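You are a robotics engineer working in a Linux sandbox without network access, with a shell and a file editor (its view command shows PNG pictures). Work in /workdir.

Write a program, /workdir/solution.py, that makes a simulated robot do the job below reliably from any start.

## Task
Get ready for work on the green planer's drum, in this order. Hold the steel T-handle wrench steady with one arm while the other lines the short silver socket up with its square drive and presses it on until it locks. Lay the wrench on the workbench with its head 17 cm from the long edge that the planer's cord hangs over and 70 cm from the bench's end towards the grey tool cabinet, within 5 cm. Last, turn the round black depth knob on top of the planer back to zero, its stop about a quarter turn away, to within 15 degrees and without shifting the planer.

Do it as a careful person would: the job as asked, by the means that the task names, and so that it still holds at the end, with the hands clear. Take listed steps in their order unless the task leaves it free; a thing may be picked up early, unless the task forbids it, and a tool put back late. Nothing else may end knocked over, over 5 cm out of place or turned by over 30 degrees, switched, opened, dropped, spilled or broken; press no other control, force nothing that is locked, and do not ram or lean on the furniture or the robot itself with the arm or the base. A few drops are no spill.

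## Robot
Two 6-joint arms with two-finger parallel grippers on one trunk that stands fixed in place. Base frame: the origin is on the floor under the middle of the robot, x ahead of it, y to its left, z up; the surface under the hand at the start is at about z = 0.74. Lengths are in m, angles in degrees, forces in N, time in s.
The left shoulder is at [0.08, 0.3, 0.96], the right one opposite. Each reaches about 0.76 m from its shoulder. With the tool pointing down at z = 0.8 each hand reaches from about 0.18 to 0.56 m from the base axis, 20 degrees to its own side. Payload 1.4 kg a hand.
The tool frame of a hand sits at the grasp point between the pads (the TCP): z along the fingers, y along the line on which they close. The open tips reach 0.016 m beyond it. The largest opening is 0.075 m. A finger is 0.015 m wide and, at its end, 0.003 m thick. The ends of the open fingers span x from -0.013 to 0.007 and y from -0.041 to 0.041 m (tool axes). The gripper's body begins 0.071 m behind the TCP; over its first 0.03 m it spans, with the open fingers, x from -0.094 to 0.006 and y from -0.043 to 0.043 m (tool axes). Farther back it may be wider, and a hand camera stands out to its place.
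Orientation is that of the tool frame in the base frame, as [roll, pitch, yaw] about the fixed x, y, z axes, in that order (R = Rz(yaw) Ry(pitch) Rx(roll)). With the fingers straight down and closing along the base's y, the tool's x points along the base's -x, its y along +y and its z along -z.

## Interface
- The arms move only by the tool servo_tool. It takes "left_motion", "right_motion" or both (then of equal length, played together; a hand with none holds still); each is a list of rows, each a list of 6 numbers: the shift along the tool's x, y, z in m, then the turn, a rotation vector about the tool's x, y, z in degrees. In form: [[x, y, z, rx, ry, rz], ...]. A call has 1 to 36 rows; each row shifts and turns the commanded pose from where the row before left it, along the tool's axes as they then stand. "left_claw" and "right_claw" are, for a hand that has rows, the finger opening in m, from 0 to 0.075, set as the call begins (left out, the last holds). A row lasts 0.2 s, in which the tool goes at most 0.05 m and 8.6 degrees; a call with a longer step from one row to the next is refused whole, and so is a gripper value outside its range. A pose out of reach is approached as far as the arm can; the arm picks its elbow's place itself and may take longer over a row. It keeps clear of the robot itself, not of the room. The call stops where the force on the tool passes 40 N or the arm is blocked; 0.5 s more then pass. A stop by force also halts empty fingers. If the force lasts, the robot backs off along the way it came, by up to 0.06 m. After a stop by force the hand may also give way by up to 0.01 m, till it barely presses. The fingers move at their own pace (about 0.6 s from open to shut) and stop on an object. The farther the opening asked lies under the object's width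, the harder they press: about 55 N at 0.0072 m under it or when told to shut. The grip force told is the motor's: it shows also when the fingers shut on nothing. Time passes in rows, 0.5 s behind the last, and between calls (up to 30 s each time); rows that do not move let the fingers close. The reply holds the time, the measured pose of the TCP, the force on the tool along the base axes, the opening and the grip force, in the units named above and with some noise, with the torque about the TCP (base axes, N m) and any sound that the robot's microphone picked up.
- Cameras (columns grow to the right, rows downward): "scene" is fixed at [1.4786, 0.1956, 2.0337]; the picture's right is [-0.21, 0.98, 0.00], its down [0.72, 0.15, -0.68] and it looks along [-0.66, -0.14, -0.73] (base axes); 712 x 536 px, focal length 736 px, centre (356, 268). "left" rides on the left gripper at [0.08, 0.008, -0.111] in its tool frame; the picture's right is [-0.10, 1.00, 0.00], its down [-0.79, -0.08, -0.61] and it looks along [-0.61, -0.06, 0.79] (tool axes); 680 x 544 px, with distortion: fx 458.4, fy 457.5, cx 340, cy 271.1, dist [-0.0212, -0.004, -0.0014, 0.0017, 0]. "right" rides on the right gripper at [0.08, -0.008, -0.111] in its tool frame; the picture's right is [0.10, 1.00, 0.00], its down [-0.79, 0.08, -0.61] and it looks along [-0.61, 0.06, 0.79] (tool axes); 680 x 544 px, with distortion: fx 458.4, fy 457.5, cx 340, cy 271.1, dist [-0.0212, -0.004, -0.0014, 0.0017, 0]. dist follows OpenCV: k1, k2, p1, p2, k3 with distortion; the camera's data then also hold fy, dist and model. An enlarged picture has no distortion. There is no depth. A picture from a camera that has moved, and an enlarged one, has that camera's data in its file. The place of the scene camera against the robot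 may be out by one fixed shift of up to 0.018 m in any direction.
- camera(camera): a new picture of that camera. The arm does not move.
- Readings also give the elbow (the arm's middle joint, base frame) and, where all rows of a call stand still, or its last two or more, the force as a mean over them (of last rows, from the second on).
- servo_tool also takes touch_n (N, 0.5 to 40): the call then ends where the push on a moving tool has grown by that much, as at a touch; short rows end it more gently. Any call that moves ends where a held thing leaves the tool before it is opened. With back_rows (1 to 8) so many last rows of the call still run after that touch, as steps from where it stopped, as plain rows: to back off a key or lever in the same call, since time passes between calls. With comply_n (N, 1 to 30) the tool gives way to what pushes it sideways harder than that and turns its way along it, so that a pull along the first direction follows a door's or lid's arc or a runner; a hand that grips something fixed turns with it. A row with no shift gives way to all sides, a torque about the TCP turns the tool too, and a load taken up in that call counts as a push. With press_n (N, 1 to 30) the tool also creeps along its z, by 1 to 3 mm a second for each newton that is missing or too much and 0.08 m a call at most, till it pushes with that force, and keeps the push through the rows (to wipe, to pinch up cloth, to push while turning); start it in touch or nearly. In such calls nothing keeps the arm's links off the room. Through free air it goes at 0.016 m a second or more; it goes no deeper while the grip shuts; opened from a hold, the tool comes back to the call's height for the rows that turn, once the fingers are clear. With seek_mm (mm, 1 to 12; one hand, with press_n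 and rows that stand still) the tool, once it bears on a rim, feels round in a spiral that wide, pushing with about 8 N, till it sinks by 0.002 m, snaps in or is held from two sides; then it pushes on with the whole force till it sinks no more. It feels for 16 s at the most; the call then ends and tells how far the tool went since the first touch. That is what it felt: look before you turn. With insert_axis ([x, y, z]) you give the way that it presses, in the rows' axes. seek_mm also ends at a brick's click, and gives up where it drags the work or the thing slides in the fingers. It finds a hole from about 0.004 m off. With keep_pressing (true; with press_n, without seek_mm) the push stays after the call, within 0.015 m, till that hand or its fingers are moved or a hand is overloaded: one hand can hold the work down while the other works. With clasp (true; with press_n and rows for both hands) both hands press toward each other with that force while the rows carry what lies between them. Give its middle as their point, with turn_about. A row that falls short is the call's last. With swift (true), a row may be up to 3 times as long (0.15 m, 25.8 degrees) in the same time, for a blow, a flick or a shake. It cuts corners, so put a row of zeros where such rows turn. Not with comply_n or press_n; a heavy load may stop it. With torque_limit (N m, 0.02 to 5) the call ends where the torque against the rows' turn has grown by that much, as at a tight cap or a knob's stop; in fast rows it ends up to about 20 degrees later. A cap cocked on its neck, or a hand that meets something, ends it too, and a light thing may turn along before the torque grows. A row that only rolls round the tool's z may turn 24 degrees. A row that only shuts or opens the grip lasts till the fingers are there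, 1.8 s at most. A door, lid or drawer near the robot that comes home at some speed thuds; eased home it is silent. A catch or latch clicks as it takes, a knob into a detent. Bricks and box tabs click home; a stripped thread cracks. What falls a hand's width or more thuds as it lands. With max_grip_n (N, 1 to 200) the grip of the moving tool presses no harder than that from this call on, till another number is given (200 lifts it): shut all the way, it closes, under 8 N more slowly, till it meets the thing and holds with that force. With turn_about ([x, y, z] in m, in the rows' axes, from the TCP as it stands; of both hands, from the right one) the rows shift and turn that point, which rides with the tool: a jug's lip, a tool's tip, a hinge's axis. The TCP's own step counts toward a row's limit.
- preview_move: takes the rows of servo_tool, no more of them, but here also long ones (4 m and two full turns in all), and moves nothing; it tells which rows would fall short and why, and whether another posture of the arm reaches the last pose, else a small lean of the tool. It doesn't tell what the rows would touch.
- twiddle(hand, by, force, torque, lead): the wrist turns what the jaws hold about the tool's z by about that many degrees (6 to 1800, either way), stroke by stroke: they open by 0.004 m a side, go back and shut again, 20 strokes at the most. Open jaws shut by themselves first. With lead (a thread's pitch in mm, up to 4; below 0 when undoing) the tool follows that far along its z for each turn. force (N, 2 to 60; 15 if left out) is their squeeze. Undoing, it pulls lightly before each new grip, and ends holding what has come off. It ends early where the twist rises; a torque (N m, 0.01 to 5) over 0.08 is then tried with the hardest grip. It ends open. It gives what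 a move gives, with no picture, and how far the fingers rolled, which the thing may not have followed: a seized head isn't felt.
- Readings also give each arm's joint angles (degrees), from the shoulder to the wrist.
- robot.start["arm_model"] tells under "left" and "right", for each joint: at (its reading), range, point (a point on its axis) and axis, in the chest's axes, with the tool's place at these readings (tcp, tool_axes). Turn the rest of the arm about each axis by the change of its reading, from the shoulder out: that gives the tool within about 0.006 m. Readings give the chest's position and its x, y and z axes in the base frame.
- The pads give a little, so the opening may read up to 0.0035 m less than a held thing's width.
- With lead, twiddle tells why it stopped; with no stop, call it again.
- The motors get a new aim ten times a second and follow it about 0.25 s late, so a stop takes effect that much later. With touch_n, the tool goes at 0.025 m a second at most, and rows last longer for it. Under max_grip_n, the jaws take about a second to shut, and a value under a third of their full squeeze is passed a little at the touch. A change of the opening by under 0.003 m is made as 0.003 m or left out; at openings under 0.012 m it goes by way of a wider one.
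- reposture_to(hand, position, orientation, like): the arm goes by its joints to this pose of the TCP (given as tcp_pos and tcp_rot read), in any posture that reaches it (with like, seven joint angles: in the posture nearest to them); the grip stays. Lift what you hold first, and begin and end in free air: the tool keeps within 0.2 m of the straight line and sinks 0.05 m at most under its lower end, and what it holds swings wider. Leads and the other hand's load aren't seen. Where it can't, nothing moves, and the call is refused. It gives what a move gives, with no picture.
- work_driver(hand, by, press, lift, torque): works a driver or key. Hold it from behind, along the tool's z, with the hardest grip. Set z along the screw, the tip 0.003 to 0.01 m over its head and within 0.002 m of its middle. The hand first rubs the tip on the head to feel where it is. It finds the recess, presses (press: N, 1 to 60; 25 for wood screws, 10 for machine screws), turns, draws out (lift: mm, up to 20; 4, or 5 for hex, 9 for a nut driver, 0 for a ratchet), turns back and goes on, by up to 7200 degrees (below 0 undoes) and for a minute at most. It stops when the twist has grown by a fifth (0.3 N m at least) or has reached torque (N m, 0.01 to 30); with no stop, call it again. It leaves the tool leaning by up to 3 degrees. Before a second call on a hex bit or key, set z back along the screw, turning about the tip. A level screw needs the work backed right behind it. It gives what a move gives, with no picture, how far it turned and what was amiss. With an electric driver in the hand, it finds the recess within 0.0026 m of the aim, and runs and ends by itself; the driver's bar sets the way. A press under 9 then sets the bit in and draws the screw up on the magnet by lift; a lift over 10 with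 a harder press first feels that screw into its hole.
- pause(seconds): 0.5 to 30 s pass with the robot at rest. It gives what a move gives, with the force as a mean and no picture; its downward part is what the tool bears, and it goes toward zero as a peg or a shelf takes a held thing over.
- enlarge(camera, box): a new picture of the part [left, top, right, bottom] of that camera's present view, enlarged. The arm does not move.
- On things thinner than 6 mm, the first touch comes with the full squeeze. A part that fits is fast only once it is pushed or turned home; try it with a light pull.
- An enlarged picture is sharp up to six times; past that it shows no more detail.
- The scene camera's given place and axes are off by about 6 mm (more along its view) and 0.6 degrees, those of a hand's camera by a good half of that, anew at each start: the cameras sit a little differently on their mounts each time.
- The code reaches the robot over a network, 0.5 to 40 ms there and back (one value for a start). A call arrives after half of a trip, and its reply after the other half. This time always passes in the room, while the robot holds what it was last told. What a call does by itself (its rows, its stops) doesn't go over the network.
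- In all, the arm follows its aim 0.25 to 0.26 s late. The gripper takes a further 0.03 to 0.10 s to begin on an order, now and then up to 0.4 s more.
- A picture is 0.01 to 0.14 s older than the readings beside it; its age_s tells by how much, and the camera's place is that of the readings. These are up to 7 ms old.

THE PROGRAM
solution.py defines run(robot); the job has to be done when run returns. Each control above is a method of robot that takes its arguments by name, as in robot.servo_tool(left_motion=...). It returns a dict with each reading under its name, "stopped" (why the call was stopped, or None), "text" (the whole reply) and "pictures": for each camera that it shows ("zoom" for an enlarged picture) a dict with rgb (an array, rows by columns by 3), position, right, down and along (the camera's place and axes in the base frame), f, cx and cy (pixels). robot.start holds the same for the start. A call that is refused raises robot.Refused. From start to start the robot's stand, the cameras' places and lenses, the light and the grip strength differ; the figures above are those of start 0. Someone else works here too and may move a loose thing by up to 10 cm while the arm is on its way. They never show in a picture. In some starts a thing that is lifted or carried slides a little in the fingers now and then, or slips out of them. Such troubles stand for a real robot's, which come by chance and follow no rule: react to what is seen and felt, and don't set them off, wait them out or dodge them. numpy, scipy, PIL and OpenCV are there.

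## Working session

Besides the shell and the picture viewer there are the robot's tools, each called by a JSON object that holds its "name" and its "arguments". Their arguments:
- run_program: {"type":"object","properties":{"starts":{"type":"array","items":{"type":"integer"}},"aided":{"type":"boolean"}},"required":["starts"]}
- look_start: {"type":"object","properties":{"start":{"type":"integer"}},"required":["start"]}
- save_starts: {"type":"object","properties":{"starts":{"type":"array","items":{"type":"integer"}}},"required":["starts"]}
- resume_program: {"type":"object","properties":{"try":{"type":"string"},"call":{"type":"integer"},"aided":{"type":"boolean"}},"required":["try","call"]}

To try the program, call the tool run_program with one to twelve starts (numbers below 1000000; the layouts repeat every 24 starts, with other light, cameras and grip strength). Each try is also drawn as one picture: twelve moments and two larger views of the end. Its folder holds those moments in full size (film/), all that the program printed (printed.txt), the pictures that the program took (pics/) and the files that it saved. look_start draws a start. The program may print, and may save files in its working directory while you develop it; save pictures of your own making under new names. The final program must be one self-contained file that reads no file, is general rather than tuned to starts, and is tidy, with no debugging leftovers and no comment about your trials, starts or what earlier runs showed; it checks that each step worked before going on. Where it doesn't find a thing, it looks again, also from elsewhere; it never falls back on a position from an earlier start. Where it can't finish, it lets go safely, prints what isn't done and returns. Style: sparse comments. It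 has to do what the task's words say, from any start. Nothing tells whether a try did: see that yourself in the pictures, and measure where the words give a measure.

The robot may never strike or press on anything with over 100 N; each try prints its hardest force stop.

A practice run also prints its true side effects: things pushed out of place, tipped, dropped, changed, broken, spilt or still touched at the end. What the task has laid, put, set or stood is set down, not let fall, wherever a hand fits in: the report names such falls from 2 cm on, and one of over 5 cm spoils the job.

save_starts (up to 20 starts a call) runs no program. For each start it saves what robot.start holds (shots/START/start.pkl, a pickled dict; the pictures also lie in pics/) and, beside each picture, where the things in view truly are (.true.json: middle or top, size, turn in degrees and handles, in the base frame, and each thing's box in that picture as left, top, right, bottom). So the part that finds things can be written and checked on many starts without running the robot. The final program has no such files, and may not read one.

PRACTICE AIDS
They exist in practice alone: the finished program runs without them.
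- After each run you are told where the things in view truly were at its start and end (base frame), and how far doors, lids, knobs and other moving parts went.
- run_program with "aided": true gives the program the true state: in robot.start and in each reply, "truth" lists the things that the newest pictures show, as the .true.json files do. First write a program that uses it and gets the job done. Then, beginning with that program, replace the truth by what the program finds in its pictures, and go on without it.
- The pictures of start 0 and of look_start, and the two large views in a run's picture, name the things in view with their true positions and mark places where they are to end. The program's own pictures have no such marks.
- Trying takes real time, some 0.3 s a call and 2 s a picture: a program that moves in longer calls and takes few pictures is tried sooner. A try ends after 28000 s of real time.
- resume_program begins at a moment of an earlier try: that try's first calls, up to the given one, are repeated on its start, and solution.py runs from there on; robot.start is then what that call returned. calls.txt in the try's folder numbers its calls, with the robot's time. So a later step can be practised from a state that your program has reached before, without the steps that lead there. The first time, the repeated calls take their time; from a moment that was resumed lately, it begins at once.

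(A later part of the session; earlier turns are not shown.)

```bash
cd /workdir && ls && wc -l src/* && cat mk.sh && cat src/a_geom.py src/b_body.py
```

```text
__pycache__
cal.py
chk.py
dev.py
f1.py
f2.py
f3.py
f4.py
g1.py
g2.py
g3.py
g4.py
g5.py
g6.py
g7.py
g8.py
g9.py
h1.py
h2.py
h3.py
h4.py
h5.py
j1.py
j2.py
k1.py
k2.py
k3.py
k4.py
k5.py
k6.py
lg.py
m1.py
m2.py
mk.sh
mont.py
nt.sh
old
pics
runs
s1.py
s10.py
s11.py
s12.py
s2.py
s3.py
s4.py
s5.py
s6.py
s7.py
s8.py
s9.py
shots
solution.py
src
start0
sub.py
t1.py
t2.py
t3.py
u1.py
view
  125 src/a_geom.py
  148 src/b_body.py
  293 src/c_vision.py
   66 src/d_shapes.py
   97 src/dev_log.py
   78 src/e_bench.py
  458 src/f_job.py
   12 src/x_exp1.py
   19 src/x_exp2.py
   16 src/x_exp3.py
   16 src/x_exp4.py
   16 src/x_main.py
   65 src/x_res.py
 1409 total
cd /workdir; cat src/a_geom.py src/b_body.py src/c_vision.py src/d_shapes.py src/e_bench.py src/f_job.py src/dev_log.py src/${1:-x_main}.py > solution.py; python -m py_compile solution.py
import cv2
import numpy as np
from scipy.ndimage import gaussian_filter1d, maximum_filter, uniform_filter1d
from scipy.spatial import ConvexHull
from scipy.spatial.transform import Rotation

X, Y, Z = np.eye(3)
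RAD = np.pi / 180
SIDE = {"left": 1, "right": -1}
OTHER = {"left": "right", "right": "left"}


# ---------------------------------------------------------------- geometry

def unit(v):
    v = np.asarray(v, float)
    return v / (np.linalg.norm(v, axis=-1, keepdims=True) + 1e-12)


def pose(R=np.eye(3), p=(0, 0, 0)):
    T = np.eye(4)
    T[:3, :3], T[:3, 3] = R, p
    return T


def shift(*p):
    return pose(p=p if len(p) == 3 else p[0])


def turn(axis, degrees):
    return pose(cv2.Rodrigues(unit(axis) * degrees * RAD)[0])


def inv(T):
    return pose(T[:3, :3].T, -T[:3, :3].T @ T[:3, 3])


def apply(T, points):
    return np.asarray(points, float) @ T[:3, :3].T + T[:3, 3]


def frame(p, z, x):
    z = unit(z)
    x = unit(x - z * (x @ z))
    return pose(np.c_[x, np.cross(z, x), z], p)


def rotvec(T):
    return Rotation.from_matrix(T[:3, :3]).as_rotvec() / RAD


def twist(T):
    """Shift in m and rotation vector in degrees."""
    return np.r_[T[:3, 3], rotvec(T)]


def untwist(v):
    return pose(cv2.Rodrigues(np.asarray(v[3:6], float) * RAD)[0], v[:3])


def gap(A, B):
    v = twist(inv(A) @ B)
    return np.linalg.norm(v[:3]), np.linalg.norm(v[3:])


def blend(A, B, t):
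    return A @ untwist(t * twist(inv(A) @ B))


def wrap(angle, period=360):
    return (angle + period / 2) % period - period / 2


def heading(v):
    return np.arctan2(v[1], v[0]) / RAD


def level(degrees):
    return np.array([np.cos(degrees * RAD), np.sin(degrees * RAD), 0])


# ---------------------------------------------------------------- arm kinematics

UPPER, FORE, FORE_BEND, LINK = 0.264, 0.2523, 13.75, 0.074
WRIST_TO_TCP = np.array([0.0442, 0, 0.1665])
Q_LOW = np.array([-148, -88, 20, -88, -88, -118])
Q_HIGH = np.array([148, 118, 175, 88, 88, 118])


def arm_root(hand):
    return np.array([0.06, 0.3 * SIDE[hand], 0.96])


def arm_chain(hand, q):
    """Tool pose, a point on each joint's axis, and the axes."""
    out, across = level(q[0]), level(q[0] + 90)
    points = [arm_root(hand), arm_root(hand) + 0.02 * out]
    pitch = q[1] + q[2] + q[3]
    for length, a in ((UPPER, q[1]), (FORE, q[1] + q[2] - FORE_BEND), (LINK, pitch)):
        points.append(points[-1] + length * (np.sin(a * RAD) * out + np.cos(a * RAD) * Z))
    wrist = shift(points[-1]) @ turn(Z, q[0]) @ turn(Y, pitch) @ turn(X, q[4])
    axes = [Z, across, across, across, wrist[:3, 0], wrist[:3, 2]]
    return wrist @ turn(Z, q[5]) @ shift(WRIST_TO_TCP), np.array(points + points[-1:]), np.array(axes)


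def joints_for(hand, T):
    """Joint angles for a tool pose, and the degrees left to the nearest limit."""
    w = apply(T, -WRIST_TO_TCP) - arm_root(hand)
    yaw = heading(w)
    M = turn(Z, -yaw)[:3, :3] @ T[:3, :3]
    pitch = np.arctan2(M[0, 2], M[2, 2]) % (2 * np.pi)
    r = np.hypot(w[0], w[1]) - 0.02 - LINK * np.sin(pitch)
    h = w[2] - LINK * np.cos(pitch)
    span = np.hypot(r, h)
    bend = np.arccos(np.clip((span ** 2 - UPPER ** 2 - FORE ** 2) / (2 * UPPER * FORE), -1, 1))
    lift = np.arctan2(r, h) - np.arctan2(FORE * np.sin(bend), UPPER + FORE * np.cos(bend))
    q = np.array([0, lift, bend, pitch - lift - bend, -np.arcsin(np.clip(M[1, 2], -1, 1)),
                  np.arctan2(M[1, 0], M[1, 1])]) / RAD + [yaw, 0, FORE_BEND, -FORE_BEND, 0, 0]
    spare = min((q - Q_LOW).min(), (Q_HIGH - q).min()) - 1000 * max(0, span - UPPER - FORE)
    return q, spare


def tool_pose(reply, hand):
    R = Rotation.from_euler("xyz", reply[hand + "_tcp_rot"], degrees=True).as_matrix()
    return pose(R, reply[hand + "_tcp_pos"])


# ---------------------------------------------------------------- moving

STIFFNESS = np.array([80, 80, 80, 20, 20, 10]) * RAD    # N m per degree
STICTION = np.array([0.25, 0.75, 0.4, 0.45, 0.3, 0.25])  # degrees by which a joint trails its aim
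OPEN = 0.075


class Trouble(Exception):
    pass


def eased(n):
    t = np.arange(1, n + 1) / n
    return t * t * (3 - 2 * t)


def yielding(hand, q, force, point):
    """Degrees by which the joints' aims must lead so that a point of the tool exerts a force."""
    T, points, axes = arm_chain(hand, q)
    return (axes * np.cross(apply(T, point) - points, force)).sum(1) / STIFFNESS


def rows_for(A, B, pace):
    distance, angle = gap(A, B)
    return int(3 + 2 * min(distance / 0.01, 1) + max(distance / 0.03, angle / 5.5) / pace)


class Body:
    """Both arms. Their soft joints rest off their aims, so the aims lead the wanted poses by friction and load."""

    def __init__(self, robot):
        self.robot, self.reply = robot, robot.start
        self.aim = {h: self.tool(h) for h in SIDE}
        self.want, self.home = dict(self.aim), dict(self.aim)
        self.rest = {h: self.joints(h) for h in SIDE}
        self.trim = {h: np.zeros(6) for h in SIDE}
        self.lead = {h: np.zeros(6) for h in SIDE}
        self.load = {h: (0, np.zeros(3)) for h in SIDE}
        self.heard = ""
        self.views = {c: View(p) for c, p in robot.start["pictures"].items()}
        self.correction = {"scene": np.eye(4), **{h: self.calibrate(h) for h in SIDE}}
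        self.mount = {h: inv(self.tool(h)) @ self.views[h].T @ self.correction[h] for h in SIDE}

    def calibrate(self, hand):
        """Corrects the given place of a hand's camera by where it sees its own fingers."""
        view, T = self.views[hand], self.tool(hand)
        fit = search(view, finger_shape(self.width(hand)), T, 0.014, [0.006] * 3 + [0.4] * 3, scales=np.linspace(0.9, 1.1, 5))
        return inv(view.T) @ T @ inv(fit.T) @ view.T if fit.score > 0.5 else np.eye(4)

    def tool(self, hand):
        return tool_pose(self.reply, hand)

    def joints(self, hand):
        return joints_for(hand, self.tool(hand))[0]

    def width(self, hand):
        return self.reply[hand + "_grip_width"]

    def play(self, aims, **options):
        """Runs the hands through equally long lists of joint aims."""
        poses = {h: [self.aim[h]] + [arm_chain(h, q)[0] for q in path] for h, path in aims.items()}
        rows = {h: [] for h in aims}
        for i in range(len(next(iter(aims.values())))):
            n = 1 + int(max(np.max(np.divide(gap(p[i], p[i + 1]), (0.049, 8.5))) for p in poses.values()))
            for h, p in poses.items():
                parts = [blend(p[i], p[i + 1], k / n) for k in range(n + 1)]
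                rows[h] += [twist(inv(a) @ b).tolist() for a, b in zip(parts, parts[1:])]
        for i in range(0, len(next(iter(rows.values()))), 36):
            self.reply = self.robot.servo_tool(**{h + "_motion": r[i:i + 36] for h, r in rows.items()}, **options)
            self.heard += str(self.reply.get("heard") or "")
            if self.reply["stopped"]:
                for h in aims:
                    self.aim[h] = self.want[h] = self.tool(h)
                    self.rest[h] = self.joints(h)
                raise Trouble("a move was stopped: " + str(self.reply["stopped"]))
        self.aim.update({h: p[-1] for h, p in poses.items()})

    def follow(self, paths, pushes=None, **options):
        """Takes the hands through equally long lists of poses. pushes: for each pose, a force and its tool point."""
        aims = {}
        for h, path in paths.items():
            aims[h] = []
            weight, centre = self.load[h]
            for i, T in enumerate(path):
                q, spare = joints_for(h, T)
                if spare < 0:
                    raise Trouble("a pose is out of reach")
                q = q + self.trim[h] + yielding(h, q, weight * Z, centre) + (yielding(h, q, *pushes[h][i]) if pushes else 0)
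                self.lead[h] = np.clip(self.lead[h] + np.clip((q - self.rest[h]) / 0.1, -1.2, 1.2), -1, 1)
                self.rest[h] = q
                aims[h].append(q + STICTION * self.lead[h])
            aims[h] += [aims[h][-1], self.rest[h] + STICTION * self.lead[h] / 2]
            self.want[h] = path[-1]
        self.play(aims, **options)

    def move(self, hand, *poses, pace=1.0, claw=None, about=np.eye(4)):
        """Straight moves of a frame that rides with the tool; poses are those of the tool."""
        path, last = [], self.want[hand]
        for T in poses:
            path += [blend(last @ about, T @ about, t) @ inv(about) for t in eased(rows_for(last, T, pace))]
            last = T
        self.follow({hand: path}, **({} if claw is None else {hand + "_claw": claw}))

    def swing(self, hand, T, claw=None):
        """A move by the joints, for large turns of the wrist."""
        a, b = joints_for(hand, self.want[hand])[0], joints_for(hand, T)[0]
        n = max(rows_for(self.want[hand], T, 1.0), int(np.abs(b - a).max() / 6))
        path = [arm_chain(hand, a + t * (b - a))[0] for t in eased(n)]
        self.follow({hand: path}, **({} if claw is None else {hand + "_claw": claw}))

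    def settle(self, hand):
        """Trims the aims until the free hand rests where it is wanted."""
        for _ in range(3):
            distance, angle = gap(self.tool(hand), self.want[hand])
            if distance < 0.0025 and angle < 1.2:
                break
            q = joints_for(hand, self.want[hand])[0]
            step = 0.75 * np.clip(q - self.joints(hand), -2, 2)
            self.trim[hand] += step
            self.follow({hand: [arm_chain(hand, q - (1 - t) * step)[0] for t in (0.1, 0.3, 0.55, 0.8, 1)]})

    def claw(self, hand, width, force=200):
        self.play({hand: [joints_for(hand, self.aim[hand])[0]] * 5}, max_grip_n=force, **{hand + "_claw": width})

    def lower(self, hand, T):
        """Goes down to about pose T, until the bench bears what the hand holds."""
        for depth in np.arange(-0.004, 0.05, 0.006):
            self.move(hand, shift(0, 0, -depth) @ T, pace=0.4)
            if self.tool(hand)[2, 3] - self.want[hand][2, 3] > 0.004:
                return
        raise Trouble("the bench was not felt")

    def camera_pose(self, camera):
        return self.tool(camera) @ self.mount[camera] if camera in SIDE else self.views[camera].T

    def look(self, camera, points, margin):
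        """An enlarged view that holds the points, with a margin in m around them."""
        whole = self.views[camera]
        whole.T = self.camera_pose(camera)
        pixels = whole.project(points)
        r = margin * whole.f / np.linalg.norm(np.asarray(points) - whole.T[:3, 3], axis=1, keepdims=True)
        low, high = (pixels - r).min(0), (pixels + r).max(0)
        half = np.clip(((high - low) / whole.size).max(), 1 / 6, 1) * whole.size / 2
        middle = np.clip((low + high) / 2, half, whole.size - half)
        box = np.r_[middle - half, middle + half].round().astype(int).tolist()
        return View(self.robot.enlarge(camera=camera, box=box)["pictures"]["zoom"], self.correction[camera])
```

```bash
cd /workdir && cat src/c_vision.py src/d_shapes.py src/e_bench.py
```

```text
# ---------------------------------------------------------------- edge models

MM = 0.001


def hull(points):
    return np.unique(ConvexHull(points).equations.round(6), axis=0)


def moved_hull(T, planes):
    normals = planes[:, :3] @ T[:3, :3].T
    return np.c_[normals, planes[:, 3] - normals @ T[:3, 3]]


def hidden(points, eye, hulls):
    out = np.zeros(len(points), bool)
    for planes in hulls:
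        depth = -(points @ planes[:, :3].T + planes[:, 3] + 0.00008)
        rate = (eye - points) @ planes[:, :3].T
        t = depth / np.where(abs(rate) < 1e-12, 1e-12, rate)
        enter = np.where(rate < 0, t, 0).max(1)
        out |= np.maximum(enter, 0) < np.minimum(np.where(rate >= 0, t, 1).min(1), 1)
    return out


class Shape:
    """Outline and crease edges of a rigid thing. Sizes are given in mm."""

    def __init__(self):
        self.cones, self.rings, self.lines, self.fillets, self.hulls = [], [], [], [], []

    def lathe(self, profile, rims=(), T=np.eye(4), sides=True):
        """A convex body of revolution from (z, radius) pairs."""
        profile = np.array(profile) * MM
        self.cones += [(T, a, b) for a, b in zip(profile, profile[1:]) if sides]
        self.rings += [(T, z * MM, r * MM) for z, r in rims]
        a = np.arange(32) * np.pi / 16
        self.hulls.append(hull(apply(T, [(r * np.cos(t), r * np.sin(t), z) for z, r in profile for t in a])))
        return self

    def line(self, a, b):
        self.lines.append((np.array(a) * MM, np.array(b) * MM))
        return self

    def polygon(self, sides, across, z, start=0):
        r = across / 2 / np.cos(np.pi / sides)
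        corners = [r * level(start + (i + 0.5) * 360 / sides) + z * Z for i in range(sides + 1)]
        for a, b in zip(corners, corners[1:]):
            self.line(a, b)
        return self

    def peg(self, across, z0, z1, rounding):
        """A square peg with rounded edges."""
        h, r, corners = (across / 2 - rounding) * MM, rounding * MM, []
        for a in range(0, 360, 90):
            u, v = level(a), level(a + 90)
            foot, tip = h * (u + v) + z0 * MM * Z, h * (u + v) + (z1 * MM - r) * Z
            self.fillets += [(foot, tip, u, v, r), (tip - 2 * h * v, tip, u, Z, r)]
            corners += [foot + r * u, foot + r * v, tip + r * u, tip + r * v, tip + r * Z]
        self.hulls.append(hull(corners))
        return self.polygon(4, across, z0)

    def add(self, other, T):
        self.cones += [(T @ U, a, b) for U, a, b in other.cones]
        self.rings += [(T @ U, z, r) for U, z, r in other.rings]
        self.hulls += [moved_hull(T, h) for h in other.hulls]
        return self

    def edges(self, eye, spacing, covers=()):
        """Points and directions along the edges that show from the eye."""
        points, tangents, lines = [], [], list(self.lines)
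        for T, (z0, r0), (z1, r1) in self.cones:
            c = (eye - T[:3, 3]) @ T[:3, :3]
            k = (r0 + (r1 - r0) / (z1 - z0) * (c[2] - z0)) / np.hypot(c[0], c[1])
            if abs(k) < 0.95:
                for side in (-1, 1):
                    u = level(heading(c) + side * np.arccos(k) / RAD)
                    lines.append(apply(T, [r0 * u + z0 * Z, r1 * u + z1 * Z]))
        for a, b, u, v, r in self.fillets:
            n = unit(np.cross(b - a, eye - a))
            n = n * np.sign(n @ (u + v)) if (n @ u) * (n @ v) > 0 else unit(u + v)
            lines.append((a + r * n, b + r * n))
        for a, b in lines:
            n = int(np.linalg.norm(b - a) / spacing + 0.3)
            points.append(a + (b - a) * ((np.arange(n) + 0.5) / max(n, 1))[:, None])
            tangents.append(np.tile(unit(b - a), (n, 1)))
        for T, z, r in self.rings:
            a = np.linspace(0, 2 * np.pi, max(12, int(2 * np.pi * r / spacing)), endpoint=False)
            points.append(apply(T, np.c_[r * np.cos(a), r * np.sin(a), 0 * a + z]))
            tangents.append(np.c_[-np.sin(a), np.cos(a), 0 * a] @ T[:3, :3].T)
        points, tangents = np.vstack(points), np.vstack(tangents)
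        facing = np.linalg.norm(np.cross(tangents, unit(eye - points)), axis=1)
        keep = ~hidden(points, eye, self.hulls + list(covers)) & (facing > 0.3)
        return points[keep], tangents[keep]


# ---------------------------------------------------------------- pictures and model fitting

BINS = 12


class View:
    """An undistorted picture with its camera's pose."""

    def __init__(self, picture, correction=np.eye(4)):
        self.f, self.centre = picture["f"], np.array([picture["cx"], picture["cy"]]) - 0.5
        self.T = frame(picture["position"], picture["along"], np.array(picture["right"])) @ correction
        self.rgb = np.ascontiguousarray(picture["rgb"], np.uint8)
        if picture.get("dist") is not None:
            x, y, f = *self.centre, self.f
            self.rgb = cv2.undistort(self.rgb, np.array([[f, 0, x], [0, picture["fy"], y], [0, 0, 1]]), np.array(picture["dist"], float))
        self.size = np.array(self.rgb.shape[1::-1])
        mix = np.array([[0.3, 0.55, 0.15], [0.6, -0.6, 0], [0.3, 0.3, -0.6]], np.float32)
        self.tones = cv2.transform(22 * np.sqrt(self.rgb.astype(np.float32) + 8), mix)
        self.covers, self.blurred, self.maps = [], {}, {}

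    def project(self, points):
        c = (np.asarray(points) - self.T[:3, 3]) @ self.T[:3, :3]
        return self.f * c[..., :2] / np.maximum(c[..., 2:], 1e-3) + self.centre

    def ray(self, pixel):
        return self.T[:3, :3] @ unit(np.r_[(np.asarray(pixel) - self.centre) / self.f, 1])

    def on_level(self, pixel, z):
        ray = self.ray(pixel)
        return self.T[:3, 3] + ray * (z - self.T[2, 3]) / ray[2]

    def holds(self, pixels, border=0):
        return np.all((pixels > border) & (pixels < self.size - 1 - border), axis=-1)

    def sample(self, image, pixels):
        p = np.asarray(pixels, np.float32)
        flat = p.reshape(len(p), -1, 2)
        out = cv2.remap(image, flat[..., 0], flat[..., 1], cv2.INTER_LINEAR, borderMode=cv2.BORDER_REPLICATE)
        return out.reshape(p.shape[:-1] + image.shape[2:])

    def smooth(self, step):
        """The picture at a coarser scale, and the slope that its grain alone makes."""
        if step not in self.blurred:
            image = cv2.GaussianBlur(self.tones, (0, 0), 0.7 * step)
            slope = np.linalg.norm(image[::3, 2 * step::3] - image[::3, :-2 * step:3], axis=2) / 2
            self.blurred[step] = image, np.percentile(slope, 35) + 0.15
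        return self.blurred[step]

    def strength(self, pixels, normals, reach, step, length):
        """How clearly an edge runs across each normal, from -reach to reach steps along it."""
        image, grain = self.smooth(step)
        along = normals[:, ::-1] * [1, -1]
        across = np.arange(-reach - 5, reach + 6) * step
        grid = (pixels[:, None, None] + across[:, None, None] * normals[:, None, None]
                + np.linspace(-0.5, 0.5, 7)[:, None] * length * along[:, None, None])
        line = self.sample(image, grid).mean(2)
        slope = np.linalg.norm(line[:, 2:] - line[:, :-2], axis=2) / 2
        peak = np.maximum(slope - uniform_filter1d(slope, 9, axis=1) - 0.3 * grain, 0)
        top = maximum_filter(peak, (1, 5))
        return (peak / (top + 1.5 * grain))[:, 4:-4]

    def directions(self, step):
        """Maps, one for each direction, of how near an edge is."""
        if step not in self.maps:
            image, grain = self.smooth(step)
            small = image[::step, ::step]
            gx, gy = (cv2.Sobel(small, cv2.CV_32F, a, 1 - a) / 8 for a in (1, 0))
            xx, yy, xy = (gx * gx).sum(2), (gy * gy).sum(2), (gx * gy).sum(2)
            slope = np.sqrt(xx + yy)
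            peak = np.maximum(slope - 0.9 * cv2.blur(slope, (5, 5)) - 0.3 * grain, 0)
            peak = peak / (peak + 1.5 * grain)
            angle = np.arctan2(2 * xy, xx - yy) / 2 / RAD
            maps = []
            for i in range(BINS):
                m = peak * np.exp(-(wrap(angle - i * 180 / BINS, 180) / 16) ** 2)
                m = cv2.GaussianBlur(cv2.dilate(m.astype(np.float32), np.ones((3, 3))), (0, 0), 0.8)
                maps.append(m - 0.6 * cv2.blur(m, (21, 21)))
            self.maps[step] = np.array(maps)
        return self.maps[step]

    def outline(self, shape, T, spacing):
        """Edge points of a shape at pose T: in its frame, in the picture, and their normals there."""
        back = inv(T)
        eye = apply(back, self.T[:3, 3])
        pitch = spacing * np.linalg.norm(eye) / self.f
        points, tangents = shape.edges(eye, pitch, [moved_hull(back, c) for c in self.covers])
        pixels = self.project(apply(T, points))
        along = unit(self.project(apply(T, points + 1e-4 * tangents)) - pixels)
        return points, pixels, along[:, ::-1] * [1, -1]


def scan(view, shape, poses, reach, step, spacing, count, upright=False):
    """Slides each pose across the picture by up to reach (m); gives the best matches with their scores."""
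    maps, found = view.directions(step), []
    for T in poses:
        centre = view.project(T[:3, 3])
        distance = np.linalg.norm(T[:3, 3] - view.T[:3, 3])
        r = int(reach * view.f / distance / step) + 1
        _, pixels, normals = view.outline(shape, T, spacing)
        near = view.holds(pixels, -r * step)
        if near.sum() < 8:
            continue
        total = np.zeros((2 * r + 1, 2 * r + 1), np.float32)
        bins = np.round(np.arctan2(normals[:, 1], normals[:, 0]) * BINS / np.pi).astype(int) % BINS
        for (u, v), b in zip(np.round(pixels[near] / step).astype(int) - r, bins[near]):
            part = maps[b, max(v, 0):max(v + 2 * r + 1, 0), max(u, 0):max(u + 2 * r + 1, 0)]
            total[max(-v, 0):max(-v, 0) + part.shape[0], max(-u, 0):max(-u, 0) + part.shape[1]] += part
        rows, columns = np.nonzero(total == cv2.dilate(total, np.ones((5, 5))))
        for i in np.argsort(-total[rows, columns])[:3]:
            spot = centre + step * np.array([columns[i] - r, rows[i] - r])
            place = view.on_level(spot, T[2, 3]) if upright else view.T[:3, 3] + distance * view.ray(spot)
            found.append((total[rows[i], columns[i]] / near.sum(), pose(T[:3, :3], place)))
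    best = []
    for score, T in sorted(found, key=lambda f: -f[0]):
        apart = [np.abs(view.project(apply(T, 0.015 * np.eye(3))) - view.project(apply(U, 0.015 * np.eye(3)))).max()
                 for _, U in best]
        if min(apart, default=np.inf) > 3 * step:
            best.append((score, T))
        if len(best) == count:
            break
    return best


def edge_terms(view, shape, T, spacing, reach, step):
    """Edge strengths near the shape's outline, and how a small change of pose moves along them."""
    points, pixels, normals = view.outline(shape, T, spacing)
    seen = view.holds(pixels, 3)
    points, pixels, normals = points[seen], pixels[seen], normals[seen]
    if len(points) < 8:
        return np.zeros((8, 6)), np.zeros((8, 2 * reach + 1)), np.zeros((8, 2))
    c = apply(inv(view.T) @ T, points)
    pull = view.f / c[:, 2:] * np.c_[normals, -(normals * c[:, :2]).sum(1) / c[:, 2]] @ (inv(view.T) @ T)[:3, :3]
    J = np.c_[pull, np.cross(points, pull) * RAD] / step
    return J, view.strength(pixels, normals, reach, step, spacing), pixels


class Fit:
    def __init__(self, T, score, information):
        self.T, self.score, self.information = T, score, information


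def refine(view, shape, T, prior, spread, spacing=14, steps=(3, 2, 1)):
    """Pulls a pose onto the picture's edges. spread: the prior's deviation along and about the shape's axes."""
    rng, spread = np.random.default_rng(0), np.asarray(spread, float)
    for step in steps:
        J, strength, _ = edge_terms(view, shape, T, spacing, 7, step)
        offset = twist(inv(prior) @ T)
        root = np.linalg.cholesky(np.linalg.inv(J.T @ J / len(J) / 1.2 ** 2 + np.diag(spread ** -2)))
        best, rows = np.zeros(6), np.arange(len(J))
        for size, blur in ((1.0, 1.0), (0.6, 0.8), (0.35, 0.6), (0.2, 0.5), (0.1, 0.5)):
            table = np.pad(gaussian_filter1d(strength, blur, axis=1), ((0, 0), (1, 2)))
            trials = best + np.r_[np.zeros((1, 6)), size * rng.standard_normal((400, 6)) @ root.T]
            at = np.clip(trials @ J.T + 8, 0, 16)
            i = at.astype(int)
            value = (table[rows, i] * (i + 1 - at) + table[rows, i + 1] * (at - i)).mean(1)
            value -= 0.004 * (((offset + trials) / spread) ** 2).sum(1)
            best = trials[np.argsort(-value)[:6]].mean(0)
        T = T @ untwist(best)
    for _ in range(4):
        J, strength, _ = edge_terms(view, shape, T, spacing, 3, steps[-1])
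        rows = np.arange(len(J))
        i = 1 + (strength * np.exp(-np.arange(-3, 4) ** 2 / 10))[:, 1:-1].argmax(1)
        a, b, c = (strength[rows, i + k] for k in (-1, 0, 1))
        miss = i - 3 + np.clip((c - a) / (2 * np.maximum(2 * b - a - c, 1e-3)), -1, 1)
        weight = b ** 2 / (1 + (miss / 0.8) ** 2)
        information = (J.T * weight) @ J
        offset = twist(inv(prior) @ T)
        T = T @ untwist(np.linalg.solve(information + np.diag(spread ** -2),
                                        (J.T * weight) @ miss - offset / spread ** 2))
    score = np.mean(b * np.exp(-miss ** 2 / 2)) - 0.004 * ((offset / spread) ** 2).sum()
    return Fit(T, score, information)


def search(view, shape, guess, reach, spread, turns=(np.eye(4),), scales=(1,), spins=(0,)):
    """The best fit within reach (m) of a guess, also trying it turned, nearer or farther, and spun in the picture."""
    eye, ray = view.T[:3, 3], guess[:3, 3] - view.T[:3, 3]
    step = int(np.clip(0.5 * MM * view.f / np.linalg.norm(ray), 2, 6))
    poses = [shift(eye + s * ray) @ turn(ray, a) @ pose((guess @ T)[:3, :3]) for T in turns for s in scales for a in spins]
    best = Fit(guess, 0, np.zeros((6, 6)))
    for score, T in scan(view, shape, poses, reach, step, 3 * step, 8):
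        fit = refine(view, shape, T, pose(guess[:3, :3], T[:3, 3]), spread, 3 * step, (step, 2, 1))
        fit.score = (fit.score + score) / 2
        best = max(best, fit, key=lambda f: f.score)
    return best


def polish(view, shape, T, guess, spread):
    """Tries a bar's fit nearer, farther and leaning in depth, since the shine on steel makes false edges."""
    eye, ray = view.T[:3, 3], T[:3, 3] - view.T[:3, 3]
    starts = [shift(eye + s * ray) @ turn(np.cross(ray, T[:3, 0]), a) @ pose(T[:3, :3]) for s in (0.95, 1, 1.05) for a in (-5, 0, 5)]
    return max((refine(view, shape, U, pose(guess[:3, :3], U[:3, 3]), spread, 12, (4, 2, 1)) for U in starts), key=lambda f: f.score)


def tilts(about_x, about_y=(0,), about_z=(0,)):
    return [turn(X, a) @ turn(Y, b) @ turn(Z, c) for a in about_x for b in about_y for c in about_z]


# ---------------------------------------------------------------- the things

BENCH = 0.74
SEAT, TIP = 0.016, 0.031            # along the drive, from the bar's axis
BAR, DISH_RIM, DISH_HEIGHT, KNOB_HEIGHT = 0.125, 0.074, 0.042, 0.096
FINGER = np.array([(-39.4, 0, -30), (-7.6, 0, 14.8), (3, 0, 14.8), (4, 4.5, 13), (4, 8.5, -9.5), (4, 22.2, -42),
                   (4, 0, -42), (-8, 4.5, 13), (-39.4, 12, -30)])


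def finger_shape(width):
    s = Shape()
    for side in (1, -1):
        corners = (FINGER + width / 2 / MM * Y) * [1, side, 1]
        for i in (0, 1, 3, 4):
            s.line(corners[i], corners[i + 1])
    return s


def fingers(T, width):
    return [hull(apply(T, (FINGER * MM + width / 2 * Y) * [1, side, 1])) for side in (1, -1)]


def socket_shape(mouth=False, held=False):
    """Origin in the square mouth, z towards the hex end."""
    s = Shape().lathe([(0, 9.85), (1, 10.78), (19.3, 10.78), (23.6, 7.68)],
                      [(0, 9.85), (1, 10.78), (6.03 if mouth else 7.13, 10.78)])
    s.lathe([(23.6, 7.68), (43.4, 7.68), (44, 7.06)], [(43.4, 7.68), (44, 7.06)], sides=not held)
    return s.polygon(4, 12.97, 0)


def wrench_shape(held=False, length=50):
    """Origin in the middle of the head, x along the bar, z along the drive."""
    rims = [(-17, 9.8), (-16, 10.77), (15.95, 9.34)]
    s = Shape().lathe(rims[:2] + [(14, 10.77)] + rims[2:], rims, sides=not held)
    s.peg(12.32, 15.95, 30.9, 0.7).polygon(4, 9, -17).lathe([(-length, 6.24), (length, 6.24)], T=turn(Y, 90))
    a = np.linspace(0, 2 * np.pi, 13)
    for side in (-1, 1) if not held else ():
        seam = 1.01 * np.c_[side * np.sqrt(10.77 ** 2 - (6.24 * np.cos(a)) ** 2), 6.24 * np.cos(a), 6.24 * np.sin(a)]
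        for p, q in zip(seam, seam[1:]):
            s.line(p, q)
    return s


def fitted_shape(length=50):
    return wrench_shape(length=length).add(socket_shape(), shift(0, 0, SEAT))


def bar_shape():
    ends = [(-BAR / MM, 6.24), (BAR / MM, 6.24)]
    return Shape().lathe(ends, ends, T=turn(Y, 90))


def dish_shape():
    """Origin in the middle of the rim."""
    s = Shape()
    s.rings += [(np.eye(4), 0, DISH_RIM), (np.eye(4), 0, DISH_RIM - 0.002)]
    return s


def knob_shape():
    """Origin in the middle of the top face."""
    s = Shape().lathe([(-22.2, 13.8), (-14.9, 23.6), (-1.9, 23.6), (0, 22.4)], [(0, 22.4), (-1.9, 23.6), (-14.9, 23.6)])
    s.lathe([(-34.8, 13.8), (-22.2, 13.8)], [(-34.8, 13.8)])
    return s.lathe([(-45.6, 21.1), (-37.6, 21.1), (-34.8, 13.8)], [(-37.6, 21.1), (-45.6, 21.1)])


# ---------------------------------------------------------------- the bench and the dial

CELL = 0.003


def from_above(view, T, xs, ys, step=1):
    """The picture's tones on a grid in the plane z = 0 of frame T, and the grid's pixels."""
    pixels = view.project(apply(T, np.stack(np.broadcast_arrays(xs[:, None], ys, 0), -1)))
    return view.sample(view.smooth(step)[0], pixels), pixels


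def long_edge(view):
    """A frame on the bench's near edge, x into the top: there speckled floor gives way to plain wood."""
    xs, ys, found = np.arange(0.05, 0.55, CELL), np.arange(-0.6, 0.6, CELL), []
    for yaw in np.arange(-10, 10.1, 0.5):
        T = shift(0, 0, BENCH) @ turn(Z, yaw)
        tones, pixels = from_above(view, T, xs, ys)
        tone = tones[..., 0]
        rough = np.log(np.sqrt(cv2.blur((tone - cv2.blur(tone, (7, 1))) ** 2, (9, 1)) + 0.01) / tone)
        profile = np.percentile(np.where(view.holds(pixels), rough, 0), (25, 35, 45), axis=1).mean(0)
        mean = np.convolve(profile, np.ones(6) / 6, "valid")
        step = mean[:-6] - mean[6:]
        found.append((step.max(), T @ shift(xs[step.argmax() + 6] - CELL / 2, 0, 0)))
    return max(found, key=lambda f: f[0])


def bench_end(view, edge, start, clear):
    """Follows the plain wood along the near edge from y = start to the right; gives the y of its end, if that shows."""
    xs, ys = np.arange(0.015, 0.1, CELL), np.arange(start, start - 0.5, -CELL)
    tones, pixels = from_above(view, edge, xs, ys)
    seen = ~maximum_filter(~view.holds(pixels, 1) | (view.sample(clear, pixels) == 0), (1, 3))
    slope = np.linalg.norm(gaussian_filter1d(tones, 1, axis=1, order=1), axis=2)
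    shown = np.r_[seen.sum(0) >= 12, False].argmin()
    crossing = [np.percentile(slope[seen[:, i], i], 30) for i in range(shown)]
    for i in range(10, shown - 1):
        if crossing[i] > max(8 * np.median(crossing[:i]), crossing[i + 1]):
            return ys[i]
    return None


def clear_of_arms(view, reply):
    """A mask of the picture that leaves out both arms."""
    mask = np.ones(view.rgb.shape[:2], np.uint8)
    for hand in SIDE:
        T, joints, _ = arm_chain(hand, joints_for(hand, tool_pose(reply, hand))[0])
        gripper = apply(T, [(-0.05, 0.05, -0.08), (-0.05, -0.05, -0.08), (0.06, 0, -0.12), (0, 0, -0.01)])
        for a, b in list(zip(joints, joints[1:])) + [(joints[-1], p) for p in gripper]:
            thickness = 0.14 * view.f / np.linalg.norm(b - view.T[:3, 3])
            cv2.line(mask, *view.project([a, b]).astype(int).tolist(), 0, int(thickness))
    return mask


def read_dial(view, T, reach):
    """Finds the five white numbers on the knob's top near frame T; gives a score and a frame with x at the zero."""
    grid = np.arange(-reach - 0.021, reach + 0.021, MM)
    step = max(1, round(0.7 * MM * view.f / np.linalg.norm(T[:3, 3] - view.T[:3, 3])))
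    marks = cv2.morphologyEx(from_above(view, T, grid, grid, step)[0][..., 0], cv2.MORPH_TOPHAT, np.ones((7, 7)))
    light = cv2.GaussianBlur(marks, (0, 0), 1.8)
    face = np.hypot(*np.mgrid[-19:20, -19:20]) < 19.5
    mean, square = (cv2.filter2D(m, -1, face / face.sum())[21:-21, 21:-21] for m in (light, light ** 2))
    spread = np.sqrt(np.maximum(square - mean ** 2, 0) + 6 ** 2)
    found = []
    for zero in range(0, 360, 2):
        spots = [np.round(21 + 14.7 * level(zero - 60 * k)[:2]).astype(int) for k in range(5)]
        numbers = np.array([light[i:i + len(mean), j:j + len(mean)] for i, j in spots])
        score = ((numbers.mean(0) + numbers.min(0)) / 2 - mean) / spread
        i, j = np.unravel_index(score.argmax(), score.shape)
        found.append((score[i, j], T @ shift(grid[i + 21], grid[j + 21], 0) @ turn(Z, zero)))
    return max(found, key=lambda f: f[0])


def green_parts(view, T, xs, ys):
    """Where the grid shows the planer's green, judged against the picture's own colour cast."""
    pixels = from_above(view, T, xs, ys)[1]
    r, g, b = np.moveaxis(np.log(view.sample(cv2.blur(view.rgb, (3, 3)), pixels) + 10.0), -1, 0)
    return (g - r > np.percentile(g - r, 30) + 0.2) & (g - b > 0.05) & view.holds(pixels)
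```

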